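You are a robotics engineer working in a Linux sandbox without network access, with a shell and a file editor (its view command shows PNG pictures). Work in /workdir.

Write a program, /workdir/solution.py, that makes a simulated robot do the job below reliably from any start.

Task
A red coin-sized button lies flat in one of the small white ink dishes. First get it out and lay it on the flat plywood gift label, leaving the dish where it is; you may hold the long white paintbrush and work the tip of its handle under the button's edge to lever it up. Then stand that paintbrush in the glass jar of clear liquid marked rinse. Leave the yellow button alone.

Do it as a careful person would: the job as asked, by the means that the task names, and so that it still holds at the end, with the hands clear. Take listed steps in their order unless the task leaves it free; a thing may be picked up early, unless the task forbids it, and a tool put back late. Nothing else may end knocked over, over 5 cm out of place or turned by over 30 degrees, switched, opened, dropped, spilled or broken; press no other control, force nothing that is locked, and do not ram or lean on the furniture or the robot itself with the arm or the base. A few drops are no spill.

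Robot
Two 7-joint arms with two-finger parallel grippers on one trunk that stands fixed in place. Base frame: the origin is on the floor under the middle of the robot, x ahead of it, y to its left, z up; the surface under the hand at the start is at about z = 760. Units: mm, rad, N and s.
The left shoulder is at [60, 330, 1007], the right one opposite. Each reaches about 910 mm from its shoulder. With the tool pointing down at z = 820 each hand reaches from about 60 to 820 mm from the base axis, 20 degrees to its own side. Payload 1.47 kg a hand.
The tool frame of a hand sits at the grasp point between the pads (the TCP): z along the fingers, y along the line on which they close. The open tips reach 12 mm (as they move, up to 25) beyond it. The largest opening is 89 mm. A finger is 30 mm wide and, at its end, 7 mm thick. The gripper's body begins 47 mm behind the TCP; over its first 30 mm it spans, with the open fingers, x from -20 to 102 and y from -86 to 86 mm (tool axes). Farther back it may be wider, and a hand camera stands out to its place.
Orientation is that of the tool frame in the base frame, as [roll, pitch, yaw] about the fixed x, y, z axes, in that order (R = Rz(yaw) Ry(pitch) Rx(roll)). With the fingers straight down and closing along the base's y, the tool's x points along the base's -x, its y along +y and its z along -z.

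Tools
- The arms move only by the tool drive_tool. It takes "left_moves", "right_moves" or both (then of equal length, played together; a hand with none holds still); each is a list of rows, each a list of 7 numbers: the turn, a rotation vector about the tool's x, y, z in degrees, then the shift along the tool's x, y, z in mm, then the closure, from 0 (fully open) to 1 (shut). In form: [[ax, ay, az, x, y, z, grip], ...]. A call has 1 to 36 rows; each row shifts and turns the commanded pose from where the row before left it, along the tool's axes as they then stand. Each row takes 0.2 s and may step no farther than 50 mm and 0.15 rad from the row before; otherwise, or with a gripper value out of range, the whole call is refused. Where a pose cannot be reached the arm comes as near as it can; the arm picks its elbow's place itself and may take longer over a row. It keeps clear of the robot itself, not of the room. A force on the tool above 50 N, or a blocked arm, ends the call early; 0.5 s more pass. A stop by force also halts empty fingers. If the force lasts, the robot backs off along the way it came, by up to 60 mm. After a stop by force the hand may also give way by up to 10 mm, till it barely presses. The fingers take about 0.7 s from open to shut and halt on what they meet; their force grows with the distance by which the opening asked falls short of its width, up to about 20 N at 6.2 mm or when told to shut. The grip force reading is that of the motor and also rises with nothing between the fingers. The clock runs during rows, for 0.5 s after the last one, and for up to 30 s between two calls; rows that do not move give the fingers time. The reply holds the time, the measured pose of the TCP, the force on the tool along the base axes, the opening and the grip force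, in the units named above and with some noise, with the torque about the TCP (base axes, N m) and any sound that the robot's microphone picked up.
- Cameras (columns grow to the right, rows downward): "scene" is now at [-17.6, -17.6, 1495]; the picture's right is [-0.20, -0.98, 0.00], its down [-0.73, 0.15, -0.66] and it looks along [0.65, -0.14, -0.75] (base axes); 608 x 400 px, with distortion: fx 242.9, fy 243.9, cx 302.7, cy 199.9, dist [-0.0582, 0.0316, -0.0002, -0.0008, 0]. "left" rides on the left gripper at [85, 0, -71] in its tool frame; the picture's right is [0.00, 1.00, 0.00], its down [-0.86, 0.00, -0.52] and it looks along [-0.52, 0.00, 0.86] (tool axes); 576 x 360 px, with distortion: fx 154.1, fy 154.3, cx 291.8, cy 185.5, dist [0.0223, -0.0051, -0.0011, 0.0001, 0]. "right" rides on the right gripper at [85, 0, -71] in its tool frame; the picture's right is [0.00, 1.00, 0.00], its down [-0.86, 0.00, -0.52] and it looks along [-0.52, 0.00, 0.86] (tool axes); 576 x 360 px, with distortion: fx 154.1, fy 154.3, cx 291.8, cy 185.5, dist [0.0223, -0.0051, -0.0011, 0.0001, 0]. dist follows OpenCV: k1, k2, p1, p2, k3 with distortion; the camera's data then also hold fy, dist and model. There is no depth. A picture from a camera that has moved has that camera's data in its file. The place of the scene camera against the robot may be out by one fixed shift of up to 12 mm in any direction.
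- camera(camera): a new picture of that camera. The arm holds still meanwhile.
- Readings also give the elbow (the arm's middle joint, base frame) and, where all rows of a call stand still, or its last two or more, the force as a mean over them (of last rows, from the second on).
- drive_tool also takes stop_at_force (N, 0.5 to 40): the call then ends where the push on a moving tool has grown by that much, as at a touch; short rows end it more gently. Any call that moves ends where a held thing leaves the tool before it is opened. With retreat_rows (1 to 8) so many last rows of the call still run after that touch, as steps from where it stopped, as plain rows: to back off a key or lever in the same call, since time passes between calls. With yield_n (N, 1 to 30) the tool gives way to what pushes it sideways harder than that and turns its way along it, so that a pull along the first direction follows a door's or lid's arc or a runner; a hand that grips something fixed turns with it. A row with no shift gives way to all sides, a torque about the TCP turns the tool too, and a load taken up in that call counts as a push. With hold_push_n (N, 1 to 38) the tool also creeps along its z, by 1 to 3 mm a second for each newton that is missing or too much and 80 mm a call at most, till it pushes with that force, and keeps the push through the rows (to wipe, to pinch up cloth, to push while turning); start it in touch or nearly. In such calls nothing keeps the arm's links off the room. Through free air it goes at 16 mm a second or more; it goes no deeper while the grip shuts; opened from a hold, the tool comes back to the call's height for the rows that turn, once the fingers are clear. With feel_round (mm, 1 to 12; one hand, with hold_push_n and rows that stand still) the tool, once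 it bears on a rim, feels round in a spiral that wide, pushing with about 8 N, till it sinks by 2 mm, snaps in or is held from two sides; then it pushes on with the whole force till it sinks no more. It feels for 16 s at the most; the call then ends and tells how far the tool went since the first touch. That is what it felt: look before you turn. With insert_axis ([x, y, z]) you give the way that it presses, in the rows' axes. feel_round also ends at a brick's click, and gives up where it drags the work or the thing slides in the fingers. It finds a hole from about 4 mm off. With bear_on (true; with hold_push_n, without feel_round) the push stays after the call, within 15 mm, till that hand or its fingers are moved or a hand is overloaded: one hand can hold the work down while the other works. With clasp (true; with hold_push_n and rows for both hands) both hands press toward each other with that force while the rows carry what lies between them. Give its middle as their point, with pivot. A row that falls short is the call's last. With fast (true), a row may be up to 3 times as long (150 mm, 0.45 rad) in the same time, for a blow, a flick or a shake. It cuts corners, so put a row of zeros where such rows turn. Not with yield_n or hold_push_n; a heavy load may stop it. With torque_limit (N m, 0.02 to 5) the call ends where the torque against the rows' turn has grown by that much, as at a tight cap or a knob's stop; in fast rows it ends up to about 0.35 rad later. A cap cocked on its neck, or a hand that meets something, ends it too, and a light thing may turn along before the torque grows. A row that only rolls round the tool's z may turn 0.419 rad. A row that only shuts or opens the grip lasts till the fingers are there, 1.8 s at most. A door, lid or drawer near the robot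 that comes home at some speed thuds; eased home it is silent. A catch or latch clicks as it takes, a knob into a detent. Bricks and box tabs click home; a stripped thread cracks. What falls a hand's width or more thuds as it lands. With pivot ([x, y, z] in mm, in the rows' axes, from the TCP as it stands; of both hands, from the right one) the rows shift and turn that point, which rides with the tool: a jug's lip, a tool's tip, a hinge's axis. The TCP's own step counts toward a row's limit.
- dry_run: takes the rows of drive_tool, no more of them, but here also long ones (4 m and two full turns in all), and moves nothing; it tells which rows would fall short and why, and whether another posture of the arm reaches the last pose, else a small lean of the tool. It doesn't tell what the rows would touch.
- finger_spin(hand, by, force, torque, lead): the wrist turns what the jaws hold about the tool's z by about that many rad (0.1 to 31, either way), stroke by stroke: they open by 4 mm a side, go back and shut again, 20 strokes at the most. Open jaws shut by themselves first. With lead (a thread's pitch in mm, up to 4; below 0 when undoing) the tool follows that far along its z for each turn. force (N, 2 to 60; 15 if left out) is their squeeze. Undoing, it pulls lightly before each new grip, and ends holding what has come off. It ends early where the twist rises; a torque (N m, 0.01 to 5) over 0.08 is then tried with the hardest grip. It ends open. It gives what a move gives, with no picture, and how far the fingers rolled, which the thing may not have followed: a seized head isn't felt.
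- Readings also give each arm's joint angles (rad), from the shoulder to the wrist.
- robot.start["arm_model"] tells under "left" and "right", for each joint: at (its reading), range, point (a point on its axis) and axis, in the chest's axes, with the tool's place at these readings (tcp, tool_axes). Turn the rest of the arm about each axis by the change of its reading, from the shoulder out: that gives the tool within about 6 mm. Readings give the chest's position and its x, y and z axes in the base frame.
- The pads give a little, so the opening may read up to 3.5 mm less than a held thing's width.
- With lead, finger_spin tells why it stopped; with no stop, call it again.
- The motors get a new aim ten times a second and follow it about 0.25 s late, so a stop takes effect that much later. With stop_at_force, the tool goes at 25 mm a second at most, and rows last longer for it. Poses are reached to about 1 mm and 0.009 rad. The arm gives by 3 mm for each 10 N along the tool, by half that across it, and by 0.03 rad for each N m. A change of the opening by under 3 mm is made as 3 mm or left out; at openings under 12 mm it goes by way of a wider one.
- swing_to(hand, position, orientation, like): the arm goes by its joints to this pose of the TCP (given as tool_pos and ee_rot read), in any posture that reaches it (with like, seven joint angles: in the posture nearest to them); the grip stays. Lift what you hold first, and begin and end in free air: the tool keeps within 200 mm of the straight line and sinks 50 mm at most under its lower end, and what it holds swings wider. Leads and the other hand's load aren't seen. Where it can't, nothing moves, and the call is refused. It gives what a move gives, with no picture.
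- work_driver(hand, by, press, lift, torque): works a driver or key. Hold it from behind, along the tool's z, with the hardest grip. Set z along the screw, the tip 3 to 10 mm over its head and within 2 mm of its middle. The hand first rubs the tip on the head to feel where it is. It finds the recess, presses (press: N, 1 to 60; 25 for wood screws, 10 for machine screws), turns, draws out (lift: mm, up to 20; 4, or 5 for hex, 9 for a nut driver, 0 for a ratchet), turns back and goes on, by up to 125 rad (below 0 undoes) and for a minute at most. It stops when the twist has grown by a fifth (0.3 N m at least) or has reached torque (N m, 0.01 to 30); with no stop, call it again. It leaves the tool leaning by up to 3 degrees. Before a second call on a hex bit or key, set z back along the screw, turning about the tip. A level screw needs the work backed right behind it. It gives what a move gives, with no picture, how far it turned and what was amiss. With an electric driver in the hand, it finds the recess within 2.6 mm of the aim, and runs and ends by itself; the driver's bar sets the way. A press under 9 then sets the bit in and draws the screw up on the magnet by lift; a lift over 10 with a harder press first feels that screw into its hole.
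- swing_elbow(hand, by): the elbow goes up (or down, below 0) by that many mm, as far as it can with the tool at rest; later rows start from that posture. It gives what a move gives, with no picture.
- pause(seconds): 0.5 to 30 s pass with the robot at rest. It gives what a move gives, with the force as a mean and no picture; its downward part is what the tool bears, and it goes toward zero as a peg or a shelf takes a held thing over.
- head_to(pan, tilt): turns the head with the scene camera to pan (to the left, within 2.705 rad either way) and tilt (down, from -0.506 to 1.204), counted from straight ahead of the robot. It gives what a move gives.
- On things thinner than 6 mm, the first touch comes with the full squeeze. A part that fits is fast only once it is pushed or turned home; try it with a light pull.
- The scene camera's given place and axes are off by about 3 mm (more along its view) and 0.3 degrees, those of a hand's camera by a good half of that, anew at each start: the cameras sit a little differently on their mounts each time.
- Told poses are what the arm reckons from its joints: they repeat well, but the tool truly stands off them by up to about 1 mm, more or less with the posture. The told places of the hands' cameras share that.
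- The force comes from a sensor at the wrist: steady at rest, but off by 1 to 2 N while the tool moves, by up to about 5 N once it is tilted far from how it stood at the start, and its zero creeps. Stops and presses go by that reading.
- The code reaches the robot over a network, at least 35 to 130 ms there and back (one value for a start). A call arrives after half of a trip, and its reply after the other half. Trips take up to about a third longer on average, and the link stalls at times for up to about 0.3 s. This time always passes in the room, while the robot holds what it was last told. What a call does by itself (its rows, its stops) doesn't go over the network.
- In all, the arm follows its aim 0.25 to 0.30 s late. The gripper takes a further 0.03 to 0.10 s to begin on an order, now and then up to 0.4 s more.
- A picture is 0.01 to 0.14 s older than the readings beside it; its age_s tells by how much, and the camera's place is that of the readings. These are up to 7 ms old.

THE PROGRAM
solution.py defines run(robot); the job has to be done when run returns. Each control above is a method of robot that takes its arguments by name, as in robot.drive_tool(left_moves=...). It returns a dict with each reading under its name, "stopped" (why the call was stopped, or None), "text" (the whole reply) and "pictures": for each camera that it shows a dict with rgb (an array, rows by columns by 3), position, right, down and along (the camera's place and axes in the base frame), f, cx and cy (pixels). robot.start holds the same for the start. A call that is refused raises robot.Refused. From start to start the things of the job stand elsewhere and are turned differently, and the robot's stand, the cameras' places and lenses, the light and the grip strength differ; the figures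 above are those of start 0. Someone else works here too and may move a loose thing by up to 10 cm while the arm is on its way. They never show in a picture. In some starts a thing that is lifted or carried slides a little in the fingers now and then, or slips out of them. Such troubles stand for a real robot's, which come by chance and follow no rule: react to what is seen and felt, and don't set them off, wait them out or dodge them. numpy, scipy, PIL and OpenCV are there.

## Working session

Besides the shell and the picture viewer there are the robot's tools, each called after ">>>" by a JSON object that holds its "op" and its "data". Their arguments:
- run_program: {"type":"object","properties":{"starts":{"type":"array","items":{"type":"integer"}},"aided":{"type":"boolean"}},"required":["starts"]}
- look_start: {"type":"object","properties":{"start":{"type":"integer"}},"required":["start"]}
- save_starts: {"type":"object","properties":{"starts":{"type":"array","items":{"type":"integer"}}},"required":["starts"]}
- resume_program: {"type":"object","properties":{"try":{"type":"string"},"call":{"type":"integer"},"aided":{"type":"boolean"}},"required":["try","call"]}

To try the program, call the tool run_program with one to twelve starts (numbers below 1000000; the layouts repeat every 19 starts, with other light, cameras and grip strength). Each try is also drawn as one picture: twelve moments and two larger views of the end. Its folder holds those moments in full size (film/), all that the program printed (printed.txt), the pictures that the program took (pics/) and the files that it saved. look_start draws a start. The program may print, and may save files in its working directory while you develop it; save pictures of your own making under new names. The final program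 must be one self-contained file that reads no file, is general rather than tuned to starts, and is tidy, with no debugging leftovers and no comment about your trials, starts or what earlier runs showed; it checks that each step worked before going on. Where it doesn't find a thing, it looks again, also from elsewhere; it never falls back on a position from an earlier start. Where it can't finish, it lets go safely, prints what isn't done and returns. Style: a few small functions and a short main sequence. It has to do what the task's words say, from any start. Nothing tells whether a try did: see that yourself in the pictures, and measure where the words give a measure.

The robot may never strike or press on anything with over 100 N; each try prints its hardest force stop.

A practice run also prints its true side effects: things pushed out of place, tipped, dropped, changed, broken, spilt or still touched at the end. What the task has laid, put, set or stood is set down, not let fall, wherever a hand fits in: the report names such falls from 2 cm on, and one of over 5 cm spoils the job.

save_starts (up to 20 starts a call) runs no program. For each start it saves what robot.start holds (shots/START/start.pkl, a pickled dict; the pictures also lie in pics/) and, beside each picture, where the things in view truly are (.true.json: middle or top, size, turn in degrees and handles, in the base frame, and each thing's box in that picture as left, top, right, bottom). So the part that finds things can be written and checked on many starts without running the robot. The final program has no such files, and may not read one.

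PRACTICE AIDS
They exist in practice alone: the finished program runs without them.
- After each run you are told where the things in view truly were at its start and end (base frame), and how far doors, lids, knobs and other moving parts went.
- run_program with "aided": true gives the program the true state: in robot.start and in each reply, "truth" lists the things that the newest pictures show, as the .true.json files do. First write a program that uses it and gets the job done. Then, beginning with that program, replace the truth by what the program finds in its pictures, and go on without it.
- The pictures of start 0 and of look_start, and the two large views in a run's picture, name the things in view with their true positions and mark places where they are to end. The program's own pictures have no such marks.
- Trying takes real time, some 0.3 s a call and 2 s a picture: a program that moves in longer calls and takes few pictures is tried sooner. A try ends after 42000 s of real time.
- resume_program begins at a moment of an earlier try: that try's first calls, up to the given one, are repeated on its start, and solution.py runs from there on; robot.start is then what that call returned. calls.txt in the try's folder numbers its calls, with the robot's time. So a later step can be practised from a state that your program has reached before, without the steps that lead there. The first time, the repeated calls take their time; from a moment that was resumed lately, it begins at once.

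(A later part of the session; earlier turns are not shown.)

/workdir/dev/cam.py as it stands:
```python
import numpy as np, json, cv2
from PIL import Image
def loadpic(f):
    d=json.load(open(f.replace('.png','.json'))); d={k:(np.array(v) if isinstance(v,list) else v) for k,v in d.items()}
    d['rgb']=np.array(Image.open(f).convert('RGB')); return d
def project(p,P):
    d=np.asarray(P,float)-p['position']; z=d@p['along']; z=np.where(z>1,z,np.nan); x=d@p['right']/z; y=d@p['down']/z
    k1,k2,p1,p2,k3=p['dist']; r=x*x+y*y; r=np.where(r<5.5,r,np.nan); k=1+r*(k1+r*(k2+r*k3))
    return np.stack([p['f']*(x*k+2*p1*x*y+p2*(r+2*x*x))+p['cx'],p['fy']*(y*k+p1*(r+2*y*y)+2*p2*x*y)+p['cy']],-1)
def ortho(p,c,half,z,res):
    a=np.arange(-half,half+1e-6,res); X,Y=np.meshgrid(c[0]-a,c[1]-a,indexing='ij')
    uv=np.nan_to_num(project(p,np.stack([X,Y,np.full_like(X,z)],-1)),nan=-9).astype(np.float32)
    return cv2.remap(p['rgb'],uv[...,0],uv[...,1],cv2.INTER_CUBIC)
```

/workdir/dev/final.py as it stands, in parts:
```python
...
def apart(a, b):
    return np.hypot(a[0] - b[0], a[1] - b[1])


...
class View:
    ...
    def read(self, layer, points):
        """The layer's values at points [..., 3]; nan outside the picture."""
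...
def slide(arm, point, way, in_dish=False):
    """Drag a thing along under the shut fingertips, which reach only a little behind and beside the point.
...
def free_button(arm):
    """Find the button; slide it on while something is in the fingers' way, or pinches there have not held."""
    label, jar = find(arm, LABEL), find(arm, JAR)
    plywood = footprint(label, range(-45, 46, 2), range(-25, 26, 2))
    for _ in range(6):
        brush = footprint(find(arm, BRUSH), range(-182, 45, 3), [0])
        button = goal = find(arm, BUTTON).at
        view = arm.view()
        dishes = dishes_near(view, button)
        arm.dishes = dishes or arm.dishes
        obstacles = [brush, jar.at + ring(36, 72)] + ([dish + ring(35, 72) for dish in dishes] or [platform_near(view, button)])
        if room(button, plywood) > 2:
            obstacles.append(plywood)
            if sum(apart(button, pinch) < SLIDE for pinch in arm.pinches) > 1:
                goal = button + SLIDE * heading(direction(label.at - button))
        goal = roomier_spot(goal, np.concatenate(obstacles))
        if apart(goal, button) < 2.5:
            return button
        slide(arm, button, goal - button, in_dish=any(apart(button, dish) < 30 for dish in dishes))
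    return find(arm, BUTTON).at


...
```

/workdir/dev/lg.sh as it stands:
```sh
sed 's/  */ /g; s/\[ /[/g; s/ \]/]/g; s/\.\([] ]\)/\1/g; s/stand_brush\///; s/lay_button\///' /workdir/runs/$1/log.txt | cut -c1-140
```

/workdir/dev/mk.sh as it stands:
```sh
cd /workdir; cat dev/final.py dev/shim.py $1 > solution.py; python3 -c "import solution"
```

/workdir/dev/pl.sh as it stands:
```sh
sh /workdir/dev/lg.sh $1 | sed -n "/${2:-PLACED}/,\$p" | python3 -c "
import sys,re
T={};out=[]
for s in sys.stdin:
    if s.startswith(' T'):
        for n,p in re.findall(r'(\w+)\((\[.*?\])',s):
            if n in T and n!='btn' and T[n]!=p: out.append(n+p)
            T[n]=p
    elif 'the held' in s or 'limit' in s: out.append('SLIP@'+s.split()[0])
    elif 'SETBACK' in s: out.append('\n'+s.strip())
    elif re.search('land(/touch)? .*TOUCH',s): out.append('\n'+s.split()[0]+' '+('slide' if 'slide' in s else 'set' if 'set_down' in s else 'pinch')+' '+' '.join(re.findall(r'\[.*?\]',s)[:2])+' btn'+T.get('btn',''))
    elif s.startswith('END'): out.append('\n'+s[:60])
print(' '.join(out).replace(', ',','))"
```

>>> {"op": "run_program", "data": {"starts": [2,14,24,4], "aided": true}}

```text
start 2: the program ran to its end; ended at 116 s after 74 calls; force stops 0; side effects: none; picture: runs/027_start2/film.png
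truly, at the start (base frame, mm): red two-hole button middle [699.0, 34.0, 768.0], turned -90.0 degrees; plywood gift label middle [311.0, 58.0, 761.0], turned -14.0 degrees; white filbert brush middle [661.0, -23.0, 767.0], turned 47.0 degrees; rinse jar middle [501.0, -38.0, 792.0], turned 70.0 degrees; yellow two-hole button middle [350.0, -100.0, 762.0], turned -90.0 degrees; platform lid middle [561.0, 229.0, 774.0], turned to -0.2 degrees (shut 0.0, open 172.0); stamping platform middle [562.0, 231.0, 769.0], turned -90.0 degrees; stained paper towel middle [708.0, -102.0, 762.0], its own corners [[562.0, -14.0, 762.0], [570.0, -203.0, 762.0], [854.0, -191.0, 762.0], [847.0, -2.0, 762.0]], 100% lying open; craft mat middle [711.0, -105.0, 761.0], turned -90.0 degrees; white card middle [712.0, -99.0, 763.0], its own corners [[659.0, -29.0, 762.0], [658.0, -169.0, 763.0], [766.0, -169.0, 763.0], [767.0, -30.0, 763.0]], 100% lying open; rose ink cap middle [766.0, -257.0, 843.0], turned -90.0 degrees; unglazed tile coaster middle [540.0, -435.0, 764.0], turned -90.0 degrees; spray pump middle [760.0, -323.0, 858.0], slid to -0.0 (shut 0.0, open 6.0); black ink cube lid middle [700.0, 210.0, 776.0], turned -90.0 degrees; black ink cube middle [700.0, 210.0, 768.0], turned -90.0 degrees; dish of thinned peach ink middle [699.0, 34.0, 769.0], turned -90.0 degrees
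truly, at the end (base frame, mm): red two-hole button middle [312.0, 56.0, 765.0], turned -112.0 degrees; plywood gift label middle [311.0, 58.0, 761.0], turned -14.0 degrees; white filbert brush middle [535.0, -6.0, 852.0], turned -51.0 degrees; rinse jar middle [501.0, -38.0, 792.0], turned 70.0 degrees; yellow two-hole button middle [350.0, -100.0, 762.0], turned -90.0 degrees; stained paper towel middle [708.0, -102.0, 762.0], its own corners [[562.0, -13.0, 762.0], [569.0, -202.0, 762.0], [854.0, -192.0, 762.0], [847.0, -3.0, 762.0]], 100% lying open; white card middle [712.0, -99.0, 763.0], its own corners [[659.0, -29.0, 763.0], [657.0, -168.0, 763.0], [765.0, -170.0, 763.0], [767.0, -30.0, 763.0]], 100% lying open; dish of thinned peach ink middle [699.0, 34.0, 769.0], turned -90.0 degrees; craft mat middle [711.0, -105.0, 761.0], turned -90.0 degrees; platform lid middle [561.0, 229.0, 774.0], turned to -0.2 degrees (shut 0.0, open 172.0); rose ink cap middle [766.0, -257.0, 843.0], turned -90.0 degrees; stamping platform middle [562.0, 231.0, 769.0], turned -90.0 degrees; three-colour ink swatch middle [732.0, 115.0, 761.0], its own corners [[700.0, 146.0, 760.0], [700.0, 83.0, 762.0], [763.0, 83.0, 762.0], [763.0, 146.0, 760.0]], 100% lying open; rose ink bottle middle [766.0, -257.0, 811.0], turned -90.0 degrees; dish of thinned rose ink middle [793.0, 31.0, 769.0], turned -90.0 degrees; peach ink cap middle [808.0, -261.0, 843.0], turned -90.0 degrees
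truly, parts that move: platform lid turns from 0 (shut) to 172 (open) degrees: -0.2 at the start, -0.2 to -0.2 on the way, -0.2 at the end; spray pump slides from 0 (shut) to 6 (open) mm: -0 at the start, -0 to -0 on the way, -0 at the end

start 14: the program ran to its end; ended at 176 s after 114 calls; force stops 0; side effects: none; picture: runs/027_start14/film.png
truly, at the start (base frame, mm): red two-hole button middle [749.0, 134.0, 768.0], turned -90.0 degrees; plywood gift label middle [337.0, 142.0, 761.0], turned -61.0 degrees; white filbert brush middle [711.0, 77.0, 767.0], turned 47.0 degrees; rinse jar middle [536.0, 39.0, 792.0], turned 87.0 degrees; yellow two-hole button middle [400.0, 0.0, 762.0], turned -90.0 degrees; platform lid middle [611.0, 329.0, 774.0], turned to -0.2 degrees (shut 0.0, open 172.0)
truly, at the end (base frame, mm): red two-hole button middle [336.0, 142.0, 765.0], turned -116.0 degrees; plywood gift label middle [337.0, 142.0, 761.0], turned -61.0 degrees; white filbert brush middle [566.0, 74.0, 853.0], turned -42.0 degrees; rinse jar middle [536.0, 39.0, 792.0], turned 87.0 degrees; yellow two-hole button middle [400.0, 0.0, 762.0], turned -90.0 degrees; stained paper towel middle [758.0, -2.0, 762.0], its own corners [[612.0, 86.0, 762.0], [620.0, -102.0, 762.0], [905.0, -91.0, 762.0], [897.0, 98.0, 762.0]], 100% lying open; white card middle [762.0, 1.0, 763.0], its own corners [[709.0, 71.0, 763.0], [708.0, -69.0, 763.0], [816.0, -69.0, 763.0], [817.0, 70.0, 763.0]], 100% lying open; craft mat middle [761.0, -5.0, 761.0], turned -90.0 degrees; dish of thinned peach ink middle [749.0, 133.0, 769.0], turned -90.0 degrees; rose ink cap middle [816.0, -157.0, 843.0], turned -90.0 degrees; platform lid middle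 [611.0, 329.0, 774.0], turned to -0.2 degrees (shut 0.0, open 172.0); rose ink bottle middle [816.0, -157.0, 811.0], turned -90.0 degrees; stamping platform middle [612.0, 331.0, 769.0], turned -90.0 degrees; peach ink cap middle [858.0, -161.0, 843.0], turned -90.0 degrees; three-colour ink swatch middle [782.0, 215.0, 761.0], its own corners [[750.0, 246.0, 760.0], [750.0, 183.0, 762.0], [813.0, 183.0, 762.0], [813.0, 246.0, 760.0]], 100% lying open; unglazed tile coaster middle [590.0, -335.0, 764.0], turned -90.0 degrees
truly, parts that move: platform lid turns from 0 (shut) to 172 (open) degrees: -0.2 at the start, -0.2 to -0.2 on the way, -0.2 at the end; spray pump slides from 0 (shut) to 6 (open) mm: -0 at the start, -0 to -0 on the way, -0 at the end
Setback: the held thing slipped out.

start 24: the program ran to its end; ended at 123 s after 79 calls; force stops 0; side effects: none; picture: runs/027_start24/film.png
truly, at the start (base frame, mm): red two-hole button middle [699.0, 134.0, 768.0], turned -90.0 degrees; plywood gift label middle [360.0, 258.0, 761.0], turned -134.0 degrees; white filbert brush middle [661.0, 77.0, 767.0], turned 47.0 degrees; rinse jar middle [473.0, 55.0, 792.0], turned -51.0 degrees; yellow two-hole button middle [350.0, 0.0, 762.0], turned -90.0 degrees; platform lid middle [561.0, 329.0, 774.0], turned to -0.2 degrees (shut 0.0, open 172.0); stamping platform middle [562.0, 331.0, 769.0], turned -90.0 degrees; unglazed tile coaster middle [540.0, -335.0, 764.0], turned -90.0 degrees
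truly, at the end (base frame, mm): red two-hole button middle [361.0, 259.0, 765.0], turned -87.0 degrees; plywood gift label middle [360.0, 258.0, 761.0], turned -134.0 degrees; white filbert brush middle [503.0, 91.0, 852.0], turned -45.0 degrees; rinse jar middle [473.0, 55.0, 792.0], turned -51.0 degrees; yellow two-hole button middle [350.0, 0.0, 762.0], turned -90.0 degrees; stained paper towel middle [708.0, -2.0, 762.0], its own corners [[562.0, 86.0, 762.0], [570.0, -102.0, 762.0], [854.0, -91.0, 762.0], [847.0, 98.0, 762.0]], 100% lying open; white card middle [712.0, 1.0, 763.0], its own corners [[659.0, 71.0, 763.0], [658.0, -69.0, 763.0], [766.0, -69.0, 763.0], [767.0, 70.0, 763.0]], 100% lying open; craft mat middle [711.0, -5.0, 761.0], turned -90.0 degrees; dish of thinned peach ink middle [699.0, 134.0, 769.0], turned -90.0 degrees; platform lid middle [561.0, 329.0, 774.0], turned to -0.2 degrees (shut 0.0, open 172.0); rose ink cap middle [766.0, -157.0, 843.0], turned -90.0 degrees; stamping platform middle [562.0, 331.0, 769.0], turned -90.0 degrees; three-colour ink swatch middle [732.0, 215.0, 761.0], its own corners [[700.0, 246.0, 760.0], [700.0, 183.0, 762.0], [763.0, 183.0, 762.0], [763.0, 246.0, 760.0]], 100% lying open; rose ink bottle middle [766.0, -157.0, 811.0], turned -90.0 degrees; dish of thinned rose ink middle [793.0, 131.0, 769.0], turned -90.0 degrees; peach ink cap middle [808.0, -161.0, 843.0], turned -90.0 degrees
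truly, parts that move: platform lid turns from 0 (shut) to 172 (open) degrees: -0.2 at the start, -0.2 to -0.2 on the way, -0.2 at the end; spray pump slides from 0 (shut) to 6 (open) mm: -0 at the start, -0 to -0 on the way, -0 at the end

start 4: the program ran to its end; ended at 353 s after 220 calls; force stops 0; side effects: none; picture: runs/027_start4/film.png
truly, at the start (base frame, mm): red two-hole button middle [699.0, 84.0, 768.0], turned -90.0 degrees; plywood gift label middle [297.0, 102.0, 761.0], turned 107.0 degrees; white filbert brush middle [661.0, 27.0, 767.0], turned 47.0 degrees; rinse jar middle [277.0, -80.0, 792.0], turned -55.0 degrees; platform lid middle [561.0, 279.0, 774.0], turned to -0.2 degrees (shut 0.0, open 172.0); stamping platform middle [562.0, 281.0, 769.0], turned -90.0 degrees; yellow two-hole button middle [350.0, -50.0, 762.0], turned -90.0 degrees; black ink cube lid middle [700.0, 260.0, 776.0], turned -90.0 degrees; dish of thinned peach ink middle [699.0, 84.0, 769.0], turned -90.0 degrees; black ink cube middle [700.0, 260.0, 768.0], turned -90.0 degrees; three-colour ink swatch middle [732.0, 165.0, 761.0], its own corners [[700.0, 196.0, 760.0], [700.0, 133.0, 762.0], [763.0, 133.0, 762.0], [763.0, 196.0, 760.0]], 100% lying open; unglazed tile coaster middle [540.0, -385.0, 764.0], turned -90.0 degrees
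truly, at the end (base frame, mm): red two-hole button middle [297.0, 104.0, 765.0], turned 71.0 degrees; plywood gift label middle [297.0, 102.0, 761.0], turned 107.0 degrees; white filbert brush middle [320.0, -60.0, 853.0], turned 158.0 degrees; rinse jar middle [277.0, -80.0, 792.0], turned -55.0 degrees
truly, parts that move: platform lid turns from 0 (shut) to 172 (open) degrees: -0.2 at the start, -0.2 to -0.2 on the way, -0.2 at the end
Setback: the held thing slipped out.
Setback: the held thing slipped out.
Setback: the button could not be picked up.
Setback: the held thing slipped out.
```

```bash
cd /workdir; sh dev/pl.sh 027_start4 cal; echo; sh dev/pl.sh 027_start14 cal; echo; sh dev/lg.sh 027_start2 | sed -n '/pick_up/,/brush 130/p' | cut -c1-120 | head -60
```

```text
26 pinch [698.8 83.8 790.4] [180 0 -21] btn SLIP@34 
52 slide [576.3 82.9 796.4] [180 0 48] btn[581,88,768] brush[655,21,767] 
66 slide [571.6 76.7 789.8] [180 0 40] btn[576,82,764] 
80 pinch [566.6 72.1 786.5] [-180 0 -27] btn[565,72,764] SLIP@88 
106 slide [353.8 96.8 788] [-180 0 20] btn[345,96,762] 
120 pinch [362.2 100.3 784.9] [180 0 53] btn[390,34,762] 
!!! SETBACK the button could not be picked up 
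144 pinch [391.6 33.6 785] [-180 0 -42] btn[390,34,762] SLIP@152 
168 pinch [421.6 28.8 784.9] [180 0 -40] btn[420,30,762] 
180 set [298.5 101.8 788.2] [-180 0 -44] btn[297,104,774] 
195 pinch [660.6 13.4 788] [180 0 -49] btn[297,104,765] brush[654,20,767] brush[655,21,767] brush[655,21,781] brush[655,21,878] brush[334,-41,880] brush[332,-63,947] brush[332,-62,945] brush[316,-68,864] brush[320,-60,853] 
END {'btn': ([297,104,765],71,0),'label': ([297,102,7


22 pinch [747.6 133.2 790.9] [180 0 -16] btn dish[749,133,769] SLIP@30 
48 slide [686.1 139.3 790.3] [-180 0 -63] btn[688,134,764] 
62 pinch [682.8 145.2 786.8] [-180 0 -17] btn[681,146,764] 
74 set [336.9 140.8 788.4] [-180 0 -35] btn[336,142,774] 
89 pinch [717.1 69.6 788.7] [-180 -1 -43] btn[336,142,765] brush[711,77,767] brush[710,77,767] brush[710,77,781] brush[710,77,879] brush[564,102,878] brush[563,102,878] brush[564,102,878] brush[573,81,944] brush[575,81,946] brush[562,69,863] brush[566,74,853] 
END {'btn': ([336,142,765],-116,0),'label': ([337,142,

20 31.9 pick_up/land [699.8 35.7 862.7] [180 0 -24] w 30.8 0.1 F [0.1 -0.4 -0.2] 
21 35.0 pick_up/land [699.4 35.8 803.4] [180 0 -25] w 30.8 0.0 F [-0.1 -0.5 0] 
22 40.7 pick_up/land/touch [699.5 35.8 789.9] [180 0 -25] w 30.8 0.0 F [0.3 -0.4 0.7] TOUCH
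 T btn([699, 34, 767], -90, 0)
23 41.7 pick_up [699.4 35.7 791] [180 0 -25] w 30.8 0.1 F [0.2 -0.2 -0.1] 
 T btn([699, 34, 768], -90, 0)
24 43.1 pick_up/grip [699.5 35.7 791] [180 0 -25] w 28.1 0.0 F [0.1 -0.2 -0.1] 
25 44.6 pick_up/grip [699.5 35.6 791] [180 0 -25] w 24.7 0.1 F [0.1 -0.2 0] 
26 46.1 pick_up/touch [699.5 35.7 790.4] [180 0 -25] w 24.7 0.1 F [0 -0.5 0.2] TOUCH
 T btn([699, 34, 767], -90, 0)
27 47.6 pick_up/grip [699.5 35.9 790.6] [180 0 -25] w 23.9 15.8 F [0.1 -0.4 0.1] 
 T btn([699, 35, 768], -90, 0)
28 49.9 carry_button/rise [699.5 35.4 804.2] [180 0 -25] w 23.9 14.9 F [0.4 -0.3 0.3] 
 T btn([699, 34, 781], -90, 0)
29 50.8 carry_button/rise [699.6 36.5 817.3] [180 0 -25] w 23.9 14.3 F [-0.1 0 0] 
 T btn([699, 35, 795], -90, 0)
30 54.1 carry_button [311.9 57 817.3] [-180 0 -47] w 23.9 14.6 F [0.3 -0.4 0.2] 
 T btn([312, 56, 794], -112, 0)
32 55.2 set_down/land [312.5 57.6 818.1] [-180 0 -47] w 23.9 15.1 F [0.5 -0.2 0.2] 
 T btn([312, 57, 795], -112, 0)
33 57.0 set_down/land [312.4 56.8 797.6] [-180 0 -47] w 23.9 14.8 F [0.4 -0.4 -0.2] 
 T btn([312, 56, 774], -112, 0)
34 61.5 set_down/land/touch [312.8 57.2 787.8] [180 0 -47] w 23.9 14.7 F [-0.2 0 0.4] TOUCH
 T btn([312, 56, 765], -112, 0)
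35 63.0 set_down/let_go/grip [312.8 57.2 787.8] [180 0 -47] w 27.0 0.0 F [-0.3 -0.1 0] 
36 63.9 set_down [312.7 56.8 789.1] [180 0 -47] w 27.0 0.2 F [0.3 -0.1 -0.3] 
37 65.3 set_down/grip [312.8 56.8 789.1] [180 0 -47] w 30.0 0.2 F [0.3 -0.2 -0.3] 
38 67.0 set_down/rise [312.7 57 803.2] [180 0 -47] w 30.0 0.0 F [0.5 -0.5 0] 
39 68.3 set_down/rise [311.9 57 865.3] [180 0 -47] w 30.0 0.1 F [0.4 -0.2 0.2] 
40 69.2 find [313.2 57.3 864.9] [-180 0 -48] w 30.0 0.1 F [0.5 -0.1 -0.1] 
 SEE label 130 0.95 [312.7 57.4] 168 err [1.7 -0.6]
42 70.3 find [312.1 57.3 865] [180 0 -47] w 30.0 0.0 F [0.1 -0.2 -0.1] 
 SEE btn 130 1.34 [313.7 56.3] 0 err [1.7 0.3]
44 71.4 free_brush/grip [312.2 57.4 865] [180 0 -47] w 27.0 0.1 F [0.2 -0.1 -0.1] 
45 74.7 free_brush/find [667.3 -28.1 900.2] [-180 0 -43] w 27.0 0.0 F [0.4 -0.5 0.9] 
 SEE brush 130 0.88 [712.1 -68.6] 317 err [1 1.1]
47 76.0 pick_up/land [668.3 -28.2 862.6] [180 -1 -43] w 27.0 0.0 F [0.3 -0.1 0.3] 
48 79.1 pick_up/land [668.4 -27.4 802.9] [180 -1 -43] w 27.0 0.0 F [0.2 -0.3 -0.2] 
49 85.5 pick_up/land/touch [668.2 -27.1 787.7] [180 -1 -43] w 27.0 0.1 F [0.1 -0.2 0.5] TOUCH
50 86.4 pick_up [668.3 -27.4 788.6] [180 -1 -43] w 27.0 0.0 F [-0.2 -0.1 0] 
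51 87.9 pick_up/grip [668.3 -27.4 788.6] [180 -1 -43] w 23.9 0.0 F [0 -0.1 -0.1] 
52 88.8 pick_up/grip [668.3 -27.4 788.6] [180 -1 -43] w 20.1 0.1 F [-0.1 0 -0.2] 
53 89.7 pick_up/grip [668.3 -27.4 788.6] [180 -1 -43] w 16.7 0.0 F [0 0 -0.2] 
54 90.6 pick_up/grip [668.3 -27.4 788.6] [180 -1 -43] w 14.1 0.0 F [0 -0.2 -0.1] 
55 91.5 pick_up/grip [668.3 -27.4 788.6] [180 -1 -43] w 10.6 0.0 F [0 0.1 -0.2] 
56 93.2 pick_up/touch [668.2 -27.5 787.9] [180 -1 -43] w 10.6 0.1 F [0.1 -0.2 0.8] TOUCH
57 94.5 pick_up/grip [668.1 -27.6 787.9] [180 -1 -43] w 9.9 18.3 F [0.2 -0.3 0.4] 
 T brush([661, -22, 767], 47, 89)
58 96.2 rise [668.2 -27.8 801.9] [180 -1 -43] w 9.9 17.8 F [0.5 0 -0.5] 
 T brush([661, -22, 781], 47, 89)
59 98.0 rise [667.9 -27.6 900.1] [180 -1 -43] w 9.9 18.0 F [0.4 -0.5 -0.2] 
 T brush([661, -22, 879], 47, 89)
60 99.8 find [547.2 16.6 899.5] [-180 0 -33] w 9.9 17.7 F [0.5 -0.3 0] 
 T brush([539, 21, 879], 57, 90)
 SEE jar 130 1.33 [502.4 -37.4] 0 err [1.4 0.6]
 HAND [104.8 0 19] -1.4
63 dry ok
 HAND [105 0 18.8] -1.5
65 105.4 [530.7 -14.4 949.3] [179 58 -140] w 9.9 17.8 F [0.8 0.2 0] 
 T brush([548, 0, 947], -49, 148)
```

```bash
cd /workdir; cat dev/exp4.py; sh dev/lg.sh 026_start105 | grep -n "PLACED\|cal" ; sh dev/lg.sh 026_start105 | grep -A6 "^44[0-4] " | cut -c1-130 | head -24; cat runs/026_start13/printed.txt; cat runs/026_start15/printed.txt;  cat runs/026_start104/printed.txt; cat runs/026_start2/printed.txt
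```

```text
# ======== experiment
def mkarm(robot, cal, opening):
    global camera_error
    camera_error = lambda *a: (CALS.append(np.array(cal)), CALS[-1])[1]
    arm = Arm(robot); arm.opening = opening; return arm

CAL=[-0.5,1.6,1.3]
def run(robot):
    robot = Spy(robot); arm = mkarm(robot, CAL, max(robot.start['left_gripper_width'], 0))
    withdraw(arm)
    print(achieve(lay_button, arm), achieve(stand_brush, arm)); withdraw(arm); note(robot.camera(camera='scene')); log('END', T)
2:cal [-0.5 1.6 1.3]
53:PLACED 0
295:PLACED 1
395:PLACED 2
589:PLACED 3
440 662.6 rise [486.1 72.5 803.1] [-180 0 -31] w 23.5 17.5 F [-0.9 0.3 -0.2] 
 T btn([484, 73, 779], -129, 0)
441 664.4 rise [486.6 72.6 864.5] [180 0 -31] w 23.5 14.9 F [-0.9 0.4 0.2] 
 T btn([485, 73, 840], -129, 0)
442 666.8 [714.4 23.1 864.7] [173 -12 8] w 23.5 14.8 F [-1 0.8 0.4] 
 T btn([717, 20, 841], -94, 14)
443 667.8 grip [714.2 23.5 864.6] [173 -12 8] w 29.5 0.1 F [-1.3 0.6 0.3] 
 T btn([717, 19, 778], -96, 9)
444 669.9 withdraw/rise [714 23.6 1038.9] [173 -12 8] w 29.5 0.0 F [-0.9 0.3 0.4] 
PLACED 3
446 672.0 find [746.6 36.5 864.2] [180 -8 -23] w 29.5 0.2 F [-1.1 0.4 -0.1] 
 SEE btn 130 0.05 [787.3 -93.1] 0 err [70.3 -112.1]
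448 674.9 find/candidates [529.3 21.2 1036.9] [-180 -30 -34] w 29.5 0.1 F [-1.2 0.7 0.5] 
 SEE btn 450 0.85 [723.5 19.5] 0 err [6.5 0.5]
450 678.3 find [722.5 20.3 866] [180 -5 -25] w 29.5 0.0 F [-1.1 0.4 0.2] 
0@38 [-6, 1] s1 p1 d1 | 1@109 [-54, -10] s2 p1 d1 | 2@201 [-14, -2] s1 p1 d1 | 3@277 [4, -13] s1 p1 d2 | 4@350 [-3, 0] s0 p1 d1 | 5@410 [-136, -63]([561, 22, 764], -37, 172) s0 p1 d1 | 6@474 [-107, -53] s0 p1 d1 | 7@537 [16, 1] s1 p1 d2 | 8@612 [-164, -61] s0 p1 d2 | brush True
0@38 [-11, 12] s4 p2 d1 | 1@228 [-7, 3] s1 p3 d2 | 2@397 [-167, -104] s0 p1 d2 | 3@461 [-48, -22] s2 p2 d2 | 4@579 [-29, -51] s6 p6 d2 | 5@916 [-5, 6] s1 p1 d2 | 6@988 [-1, 2] s1 p2 d2 | 7@1083 [-3, -14] s1 p1 d2 | 8@1158 [-4, -10] s1 p2 d2 | brush True
0@37 [-244, -50] s0 p2 d1 | 1@125 [-1, 2] s0 p4 d1 | 2@259 [0, 3] s0 p1 d1 | 3@373 [-64, -33]([687, 99, 773], -116, 3) s6 p1 d2 | 4@543 [-12, 6] s8 p5 d2 | 5@826 [-368, -97] s1 p1 d2 | 6@954 [-3, 11] s1 p2 d2 | 7@1051 [-257, -67] s1 p2 d2 | 8@1183 [-6, -3] s1 p4 d1 | brush True
0@37 [8, 7] s1 p1 d2 FAIL | 
```

```bash
cd /workdir; sh dev/mk.sh dev/exp4.py; sed -n '443,447p' runs/026_start105/calls.txt | cut -c1-120; sh dev/pl.sh 026_start2 | cut -c1-150 | head -20
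```

```text
443 667.8 s drive_tool
444 669.9 s drive_tool
445 670.0 s camera
446 672.0 s drive_tool
447 672.1 s camera

52 slide [707.2 42.5 797.5] [180 -32 -24] btn 
63 pinch [700.9 31.2 790.1] [-180 0 -25] btn[701,32,768] SLIP@71 
END {'btn': ([345,-79,772],-107,90),'label': ([311,58,
```

>>> {"op": "resume_program", "data": {"try": "026_start105", "call": 444, "aided": true}}

```text
start 105: the program crashed; ended at 670 s after 0 calls; force stops 0; side effects: red button doesn't lie flat; picture: runs/028_start105/film.png
truly, at the start (base frame, mm): red two-hole button middle [749.0, 34.0, 768.0], turned -90.0 degrees; plywood gift label middle [484.0, 73.0, 761.0], turned 51.0 degrees; white filbert brush middle [711.0, -23.0, 767.0], turned 47.0 degrees; rinse jar middle [346.0, -110.0, 792.0], turned -17.0 degrees; yellow two-hole button middle [400.0, -100.0, 762.0], turned -90.0 degrees; platform lid middle [611.0, 229.0, 774.0], turned to -0.2 degrees (shut 0.0, open 172.0)
truly, at the end (base frame, mm): red two-hole button middle [717.0, 19.0, 778.0], turned -96.0 degrees; plywood gift label middle [484.0, 73.0, 761.0], turned 51.0 degrees; white filbert brush middle [711.0, -23.0, 767.0], turned 47.0 degrees; rinse jar middle [346.0, -110.0, 792.0], turned -17.0 degrees; dish of thinned peach ink middle [749.0, 34.0, 769.0], turned -90.0 degrees; three-colour ink swatch middle [782.0, 115.0, 761.0], its own corners [[750.0, 146.0, 760.0], [750.0, 83.0, 762.0], [813.0, 83.0, 762.0], [813.0, 146.0, 760.0]], 100% lying open; dish of thinned rose ink middle [843.0, 31.0, 769.0], turned -90.0 degrees; white card middle [762.0, -99.0, 763.0], its own corners [[709.0, -29.0, 762.0], [708.0, -169.0, 763.0], [816.0, -169.0, 763.0], [817.0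, -30.0, 763.0]], 100% lying open; stained paper towel middle [758.0, -102.0, 762.0], its own corners [[612.0, -14.0, 762.0], [620.0, -203.0, 762.0], [905.0, -191.0, 762.0], [897.0, -2.0, 762.0]], 100% lying open; craft mat middle [761.0, -105.0, 761.0], turned -90.0 degrees; black ink cube lid middle [750.0, 210.0, 776.0], turned -90.0 degrees; grey ink swatch middle [855.0, 115.0, 761.0], its own corners [[824.0, 146.0, 760.0], [824.0, 83.0, 762.0], [886.0, 83.0, 762.0], [886.0, 146.0, 760.0]], 100% lying open; black ink cube middle [750.0, 210.0, 768.0], turned -90.0 degrees; platform lid middle [611.0, 229.0, 774.0], turned to -0.2 degrees (shut 0.0, open 172.0); rose ink cap middle [816.0, -257.0, 843.0], turned -90.0 degrees; stamping platform middle [612.0, 231.0, 769.0], turned -90.0 degrees
truly, parts that move: platform lid turns from 0 (shut) to 172 (open) degrees: -0.2 at the start, -0.2 to -0.2 on the way, -0.2 at the end
Traceback (most recent call last):
  File "solution.py", line 678, in run
    robot = Spy(robot); arm = mkarm(robot, CAL, max(robot.start['left_gripper_width'], 0))
                              ~~~~~^^^^^^^^^^^^^^^^^^^^^^^^^^^^^^^^^^^^^^^^^^^^^^^^^^^^^^^
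  File "solution.py", line 674, in mkarm
    arm = Arm(robot); arm.opening = opening; return arm
  File "solution.py", line 260, in __init__
    self.camera_error = camera_error(View(robot.start["pictures"]["left"]), self.position, self.axes)
                                          ~~~~~~~~~~~~~~~~~~~~~~~^^^^^^^^
KeyError: 'left'
```

>>> {"op": "resume_program", "data": {"try": "026_start105", "call": 447, "aided": true}}

```text
start 105: the program ran to its end; ended at 866 s after 142 calls; force stops 0; side effects: something was spilt; picture: runs/029_start105/film.png
truly, at the start (base frame, mm): red two-hole button middle [749.0, 34.0, 768.0], turned -90.0 degrees; plywood gift label middle [484.0, 73.0, 761.0], turned 51.0 degrees; white filbert brush middle [711.0, -23.0, 767.0], turned 47.0 degrees; rinse jar middle [346.0, -110.0, 792.0], turned -17.0 degrees; yellow two-hole button middle [400.0, -100.0, 762.0], turned -90.0 degrees; platform lid middle [611.0, 229.0, 774.0], turned to -0.2 degrees (shut 0.0, open 172.0)
truly, at the end (base frame, mm): plywood gift label middle [484.0, 73.0, 761.0], turned 51.0 degrees; white filbert brush middle [389.0, -93.0, 853.0], turned -68.0 degrees; rinse jar middle [346.0, -110.0, 792.0], turned -17.0 degrees; yellow two-hole button middle [400.0, -100.0, 762.0], turned -90.0 degrees
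truly, parts that move: platform lid turns from 0 (shut) to 172 (open) degrees: -0.2 at the start, -0.2 to -0.2 on the way, -0.2 at the end
True True
```

```bash
cd /workdir; sh dev/pl.sh 029_start105 cal | cut -c1-200; sh dev/lg.sh 029_start105 | grep -v "SEE\|find" | head -70 | cut -c1-130
```

```text
 T btn([717, 19, 778], -96, 9) label([484, 73, 761], 51, 0) brush([711, -23, 767], 47, 89) jar([346, -110, 792], -17, 0) dish([749
1 674.2 withdraw/rise [706 54.4 1040.6] [180 -9 -23] w 29.5 0.1 F [-1.2 0.2 0] 
 T yel([400, -100, 762], -90, 0)
29 710.6 free_button/slide/grip [721.8 21.2 865.1] [-180 -5 -25] w 0.0 22.7 F [-0.9 0.5 0.2] 
30 712.6 free_button/slide/land [705.8 20.3 865.7] [180 0 20] w 0.0 22.6 F [-0.6 0.8 0.3] 
31 715.9 free_button/slide/land [706.5 20.8 804.8] [180 0 20] w 0.0 21.8 F [-0.9 0.4 1.5] 
 T btn([717, 19, 778], -97, 0)
32 717.2 slide/land/touch [706.4 20.9 804.8] [-180 0 20] w 0.0 22.0 F [-0.8 0.6 1.2] TOUCH
33 718.6 free_button/slide/rise [701.2 21.8 865.8] [-180 0 20] w 0.0 22.2 F [-0.8 0.4 0.5] 
39 724.5 free_button/slide/grip [710.7 22.4 864.8] [180 -3 -26] w 0.0 23.2 F [-1 0.2 0.2] 
40 726.6 free_button/slide/land [705.1 20.5 864.8] [-180 0 21] w 0.0 22.1 F [-0.9 0.5 0.1] 
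41 729.7 free_button/slide/land [708.9 18.9 805.6] [180 0 21] w 0.0 23.0 F [-1.3 0.5 0.2] 
42 730.9 slide/land/touch [708.1 19.1 804.8] [180 0 21] w 0.0 21.7 F [-0.9 0.5 0.8] TOUCH
 T btn([716, 20, 778], -97, 0)
43 733.0 free_button/slide/rise [701 22.1 865.2] [180 0 21] w 0.0 22.6 F [-0.9 0.7 0] 
 T btn([716, 20, 778], -96, 9)
49 739.4 free_button/slide/grip [712.5 23.5 865.4] [-180 -3 -25] w 0.0 22.6 F [-1 0.6 0] 
50 741.4 free_button/slide/land [705.3 19.9 865.1] [-180 0 20] w 0.0 22.6 F [-1 0.7 0.3] 
51 744.7 free_button/slide/land [705.7 19.2 805.6] [180 0 20] w 0.0 22.7 F [-1 0.7 -0.1] 
 T btn([716, 20, 777], -97, 7)
52 746.2 slide/land/touch [705.9 19.4 805.1] [180 0 20] w 0.0 22.1 F [-0.7 0.6 0.5] TOUCH
 T btn([716, 20, 778], -97, 0)
53 747.5 free_button/slide/rise [700.3 21.9 863.8] [180 0 20] w 0.0 23.0 F [-1.1 0.5 -0.2] 
 T btn([715, 20, 778], -96, 9)
59 753.1 free_button/slide/grip [709.9 22.4 864.7] [-180 -2 -25] w 0.0 22.5 F [-0.9 0.3 0.1] 
60 755.3 free_button/slide/land [705.3 20.1 865.7] [-180 0 21] w 0.0 23.2 F [-0.7 0.3 0.3] 
61 758.5 free_button/slide/land [706.2 19.3 804.7] [-180 0 21] w 0.0 22.1 F [-1.3 0.4 2.1] 
 T btn([716, 19, 778], -97, 0) dish([749, 33, 769], -90, 0)
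62 759.8 slide/land/touch [706.1 19.4 804.8] [-180 0 21] w 0.0 21.6 F [-1.2 0.4 0.9] TOUCH
 T dish([749, 34, 769], -90, 0)
63 761.1 free_button/slide/rise [701 21.9 864.8] [-180 0 21] w 0.0 22.8 F [-0.8 0.4 0.2] 
 T btn([715, 19, 777], -96, 9)
69 766.7 free_button/slide/grip [711 23 864.3] [180 -3 -25] w 0.0 22.7 F [-1.1 0.3 0.5] 
70 768.7 free_button/slide/land [705.7 19.5 865.2] [180 0 19] w 0.0 22.8 F [-1.1 0.4 0.2] 
71 771.9 free_button/slide/land [705.9 19.4 806.2] [180 0 20] w 0.0 22.2 F [-1 0.5 0.8] 
72 773.5 slide/land/touch [705.8 19.3 804.9] [-180 0 20] w 0.0 21.7 F [-0.9 0.4 0.6] TOUCH
 T btn([715, 19, 778], -97, 0)
73 774.9 free_button/slide/rise [701.1 21.6 864.5] [-180 0 20] w 0.0 22.4 F [-0.8 0.3 0.1] 
 T btn([715, 19, 777], -97, 9)
79 780.4 free_button/slide/grip [711.3 21.8 865.9] [180 -3 -25] w 0.0 23.1 F [-1.2 0.2 -0.1] 
80 782.2 free_button/slide/land [703.6 21.2 864.7] [-180 0 10] w 0.0 23.0 F [-1.1 0.5 0.1] 
81 785.2 free_button/slide/land [705.3 21.6 805.5] [180 0 10] w 0.0 23.0 F [-0.8 0.4 0.4] 
 T btn([715, 19, 777], -97, 8)
82 786.7 slide/land/touch [705.2 21.7 805] [180 0 10] w 0.0 22.2 F [-1 0.7 0.9] TOUCH
 T btn([715, 19, 778], -97, 0)
83 788.3 free_button/slide/rise [702.3 23 865.3] [180 0 10] w 0.0 22.6 F [-1 0.7 -0.3] 
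 T btn([714, 20, 777], -97, 9)
86 791.3 grip [710.4 22.5 864.1] [-180 -2 -25] w 30.8 0.1 F [-1.2 0.4 0.3] 
87 792.1 pick_up/land [710.9 22.5 863.6] [180 -1 -25] w 30.8 0.2 F [-1 0.7 0.2] 
88 795.4 pick_up/land [710.6 23.4 802.9] [180 -1 -25] w 30.8 0.0 F [-0.9 0.2 0.4] 
89 797.0 pick_up/land/touch [710.6 23.5 801.6] [180 -1 -25] w 30.8 0.0 F [-1 0.3 0.6] TOUCH
 T dish([749, 33, 769], -90, 0)
90 797.8 pick_up [710.5 23.5 802.5] [180 -1 -25] w 30.8 0.1 F [-0.9 0.2 0] 
91 798.6 pick_up/grip [710 23.2 802.1] [-180 -1 -25] w 28.0 0.0 F [-1 0 0.2] 
 T btn([714, 19, 777], -97, 9)
92 800.0 pick_up/grip [710.5 22.8 802.7] [-180 -1 -25] w 24.8 0.0 F [-0.9 0.4 0.2] 
 T btn([714, 20, 777], -97, 9)
93 801.6 pick_up/touch [710.6 22.9 801.7] [-180 -1 -25] w 24.8 0.0 F [-0.9 0.4 0.3] TOUCH
94 802.4 pick_up/grip [710.6 23 801.8] [-180 -1 -25] w 24.0 17.2 F [-1.1 0.6 0.4] 
 T btn([715, 21, 777], -97, 9)
95 803.4 carry_button/rise [710.7 22.9 817.7] [-180 -1 -25] w 24.0 16.8 F [-0.9 0.7 0.3] 
 T btn([715, 21, 794], -97, 9)
96 806.1 carry_button [486.5 72.6 818.7] [-180 0 -31] w 23.5 16.6 F [-1.1 0.4 0] 
 T btn([489, 70, 795], -109, 7)
98 807.2 set_down/land [486.5 71.8 817.6] [180 0 -31] w 23.5 17.0 F [-1.2 0.5 -0.1] 
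 T btn([489, 69, 794], -109, 7)
99 808.6 set_down/land [486.8 72.7 798.5] [180 -1 -31] w 23.5 16.3 F [-1.1 0.4 0.1] 
 T btn([490, 70, 774], -109, 8)
100 812.3 set_down/land/touch [486.8 72.7 790.3] [180 -1 -31] w 23.5 16.7 F [-0.9 0.4 0.2] TOUCH
 T btn([490, 70, 766], -109, 8)
```

```bash
cd /workdir; ls runs/029_start105 runs/026_start105; sh dev/lg.sh 029_start105 | grep -v "SEE\|find" | sed -n '71,130p' | cut -c1-130; grep -n -i "spil\|drop\|splash" runs/029_start105/*.txt runs/026_start105/*.txt | head
```

```text
runs/026_start105:
calls.txt
film
film.png
log.txt
looks.json
pics
printed.txt
solution.py

runs/029_start105:
calls.txt
film
film.png
log.txt
looks.json
pics
printed.txt
solution.py
101 813.7 set_down/let_go/grip [486.8 72.7 790.3] [180 -1 -31] w 25.5 0.1 F [-0.9 0.4 0.3] 
 T btn([490, 70, 765], -109, 0)
102 814.5 set_down [486.9 72.8 791.6] [180 -1 -31] w 25.5 0.1 F [-1.2 0.3 0] 
103 815.9 set_down/grip [486.9 72.8 791.7] [180 -1 -31] w 29.5 0.0 F [-1 0.5 -0.1] 
104 817.6 set_down/rise [486.4 72.8 805.6] [180 -1 -31] w 29.5 0.0 F [-1.2 0.6 0] 
105 818.6 set_down/rise [485.8 72.6 865.1] [180 -1 -31] w 29.5 0.2 F [-0.9 0.3 -0.1] 
110 821.4 free_brush/grip [486.1 72.6 865] [180 0 -31] w 26.8 0.0 F [-1.1 0.6 0.1] 
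113 825.2 pick_up/land [714.8 -27.9 862.6] [-178 -9 -43] w 26.8 0.1 F [-1.3 0.3 0.4] 
114 828.2 pick_up/land [714.4 -27.9 802.7] [-178 -9 -43] w 26.8 0.1 F [-1.2 0.4 0.3] 
115 833.1 pick_up/land/touch [715.7 -27.9 791.4] [-178 -9 -43] w 26.8 0.1 F [-1.4 0.4 1.2] TOUCH
116 833.9 pick_up [715.3 -28 792] [-178 -9 -43] w 26.8 0.0 F [-1.3 0.5 0.2] 
117 834.8 pick_up [715.3 -27.9 792] [-178 -9 -43] w 26.8 0.0 F [-1.3 0.5 0.3] 
118 835.6 pick_up [715.3 -28 793.1] [-178 -9 -43] w 26.8 0.0 F [-1.2 0.6 0.2] 
119 837.0 pick_up/grip [714.6 -27.5 792.8] [-178 -9 -43] w 23.5 0.0 F [-1 0.5 0.1] 
120 838.4 pick_up/grip [714.6 -27.5 792.8] [-178 -9 -43] w 20.8 0.1 F [-1.2 0.3 0] 
121 839.7 pick_up/grip [714.6 -27.5 792.8] [-178 -9 -43] w 16.8 0.0 F [-0.9 0.6 0.1] 
122 840.6 pick_up/grip [714.6 -27.6 792.8] [-178 -9 -43] w 13.5 0.0 F [-1.1 0.3 0.1] 
123 841.4 pick_up/grip [714.6 -27.5 792.8] [-178 -9 -43] w 10.8 0.0 F [-1 0.5 0.2] 
 T brush([710, -23, 767], 47, 89)
124 843.0 pick_up/touch [714.8 -27.6 791.4] [-178 -9 -43] w 10.8 0.0 F [-1.1 0.4 0.6] TOUCH
 T brush([711, -23, 767], 47, 89)
125 844.3 pick_up/grip [714.7 -27.6 791.7] [-178 -9 -43] w 10.0 18.2 F [-1.1 0.5 0.4] 
 T brush([710, -23, 767], 47, 89)
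126 846.0 rise [714.9 -27.4 805.2] [-178 -9 -43] w 10.0 18.0 F [-1.1 0.8 -0.2] 
 T brush([710, -23, 781], 47, 89)
127 847.6 rise [714.4 -27.8 900] [-178 -9 -43] w 10.0 18.2 F [-1.1 0.3 0.2] 
 T brush([710, -23, 876], 47, 89)
 T brush([400, -63, 878], 41, 98)
 HAND [103.2 0 38.9] 9.6
131 dry ok
 HAND [103.4 0 39] 9.6
133 855.9 [381.4 -95.6 951.9] [180 47 -157] w 10.0 18.5 F [-1.2 0.7 0.7] 
 T brush([402, -86, 942], -67, 146)
 HAND [104.2 0 38.6] 9.3
135 856.8 [382.4 -95.7 952.8] [180 47 -157] w 10.0 18.3 F [-1.8 0.9 0.8] 
 T brush([403, -87, 943], -67, 145)
136 860.8 [366.2 -102.3 870.9] [180 48 -157] w 10.0 18.7 F [-1.7 0.9 0.2] 
 T brush([387, -93, 862], -66, 146)
137 862.1 let_go/grip [366.2 -102.4 870.8] [-180 48 -157] w 13.2 0.0 F [-1.4 1 0.8] 
 T brush([389, -93, 853], -68, 139)
138 863.1 grip [366.2 -102.4 870.8] [-180 48 -157] w 30.0 0.2 F [-1.6 1 0.8] 
139 864.5 [318.3 -122.6 918.1] [-180 48 -157] w 30.0 0.1 F [-1.7 0.9 0.8] 
141 866.1 withdraw/rise [318.3 -122.8 1031.6] [180 48 -157] w 30.0 0.0 F [-1.5 1.4 0.8] 
END {'btn': ([490, 70, 765], -109, 0), 'label': ([484, 73, 761], 51, 0), 'brush': ([389, -93, 853], -68, 139), 'jar': ([346, -110,
```

View /workdir/runs/029_start105/film.png

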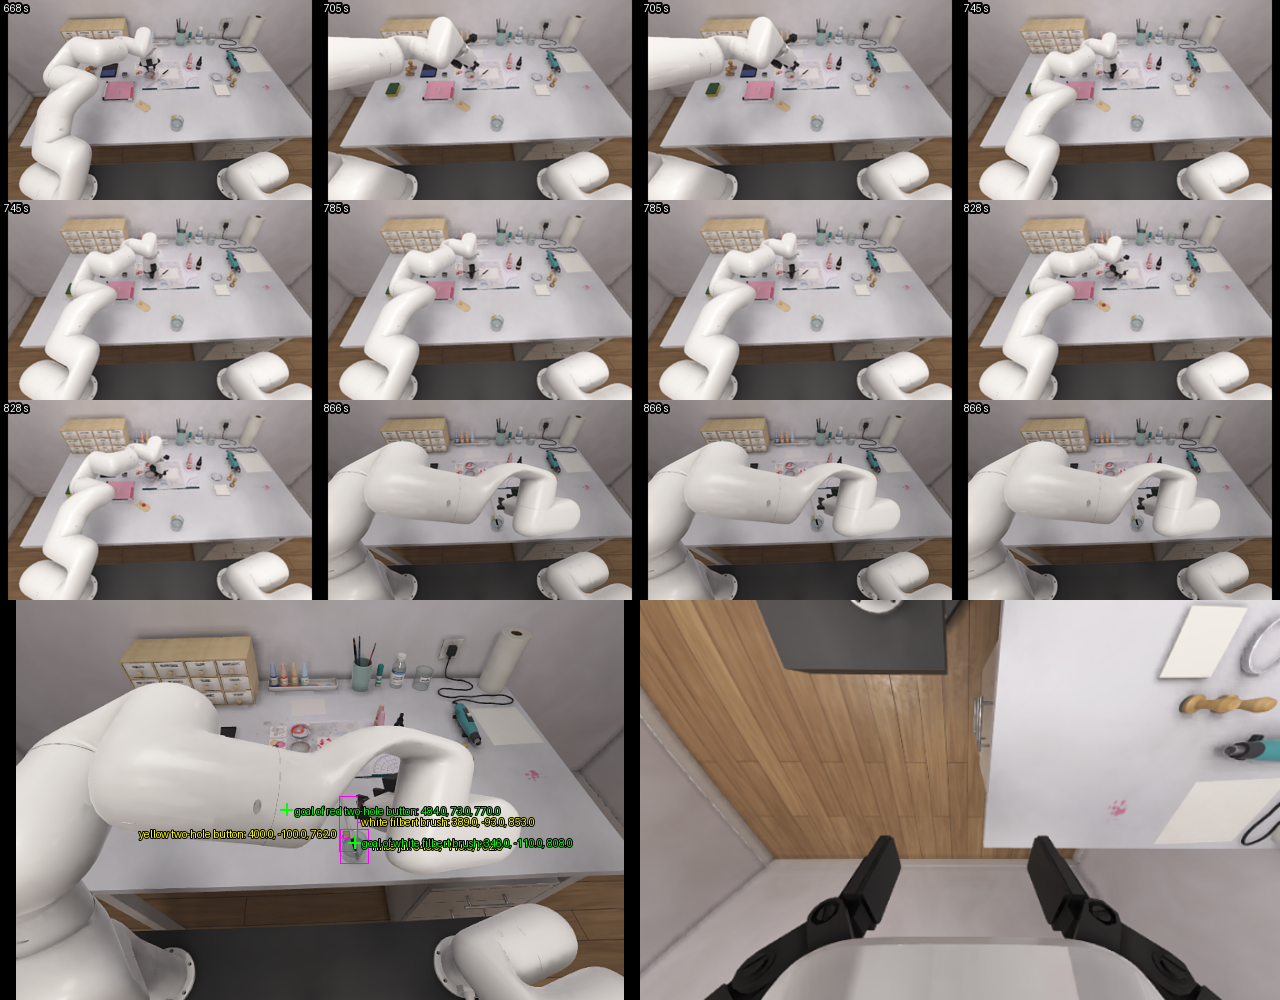

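```bash
cd /workdir/dev; cat seq.py; ls ../runs/029_start105/pics | head -5; ls ../runs/029_start105/pics | wc -l
```

```text
import sys,glob,cv2,numpy as np
from cam import loadpic,ortho
d=sys.argv[1]; c=[float(x) for x in sys.argv[2].split(',')]; half=float(sys.argv[3]); names=sys.argv[4].split(','); cols=int(sys.argv[5])
ims=[]
for n in names:
    p=loadpic(f'/workdir/runs/{d}/pics/{n}_left.png'); im=np.ascontiguousarray(ortho(p,np.array(c+[766]),half,766,2*half/280))
    cv2.putText(im,n,(3,14),0,.5,(255,0,0),1); ims.append(im)
while len(ims)%cols: ims.append(0*ims[0])
cv2.imwrite('/workdir/v.png',np.vstack([np.hstack(ims[i:i+cols]) for i in range(0,len(ims),cols)])[...,::-1])
499_left.json
499_left.png
502_left.json
502_left.png
504_left.json
82
```

```bash
cd /workdir/dev; ls ../runs/029_start105/pics | grep left.png | sed 's/_left.png//' | tr '\n' ' '; echo; ls ../runs/026_start105/pics | grep left.png | sed 's/_left.png//' | tr '\n' ' ' | cut -c1-200; sh lg.sh 029_start105 | grep -B1 "SEE btn 130\|SEE brush 130" | grep -v "^--" | cut -c1-70 | awk 'NR%2==1{printf "%s:",$1} NR%2==0{printf "%s ",$2}'
```

```text
499 502 504 506 508 510 512 514 516 518 520 522 525 527 528 535 537 538 545 547 548 556 558 559 566 568 569 576 578 579 587 599 609 611 614 632 633 635 637 643 
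000 004 006 009 011 013 016 018 021 023 026 028 029 050 052 055 057 060 062 063 075 077 079 080 099 101 104 106 108 110 112 127 134 136 139 141 142 157 162 164 166 169 170 184 191 193 195 198 199 213 
22:brush 26:btn 34:brush 36:btn 44:brush 46:btn 54:brush 56:btn 64:brush 66:btn 74:brush 76:btn 84:btn 108:btn 111:brush 
```

```bash
cd /workdir/dev; python3 seq.py 029_start105 745,30 70 527,537,547,558,568,578,587,614 4
```

```text
(no output)
```

View /workdir/v.png

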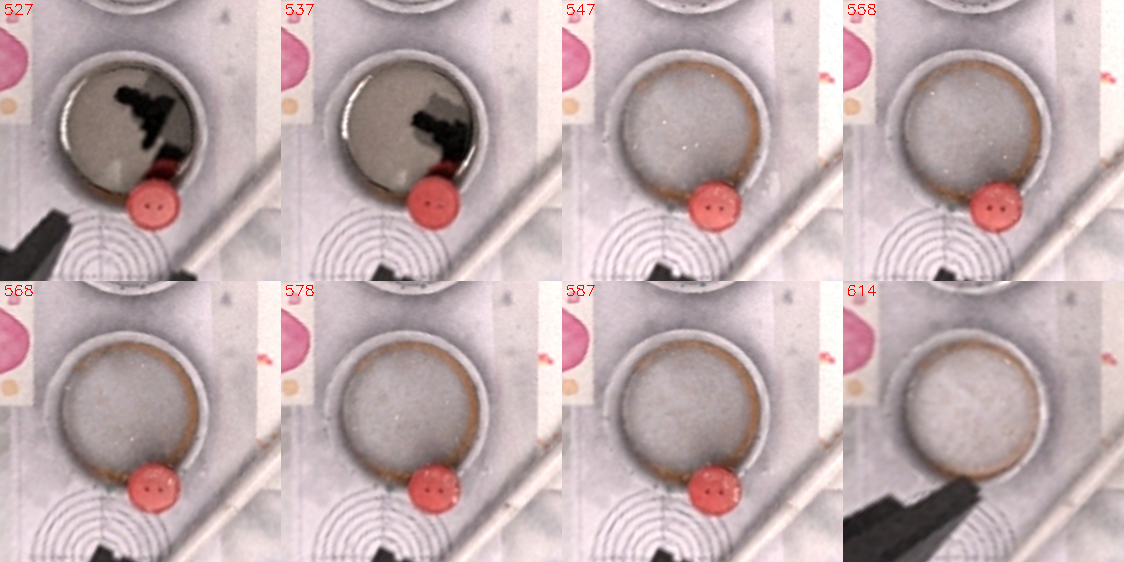

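```bash
cd /workdir; python3 - <<'EOF'
s=open('dev/final.py').read()
old="""        if apart(goal, button) < 2.5:
            return button
        slide(arm, button, goal - button, in_dish=any(apart(button, dish) < 30 for dish in dishes))
"""
new="""        from_dish = min((apart(button, dish) for dish in dishes), default=np.inf)
        on_rim = 28 < from_dish < 45
        if on_rim or apart(goal, button) < 2.5:
            return button
        slide(arm, button, goal - button, in_dish=from_dish <= 28)
"""
assert old in s
open('dev/final.py','w').write(s.replace(old,new))
EOF
sh dev/mk.sh dev/exp4.py
```

```text
(no output)
```

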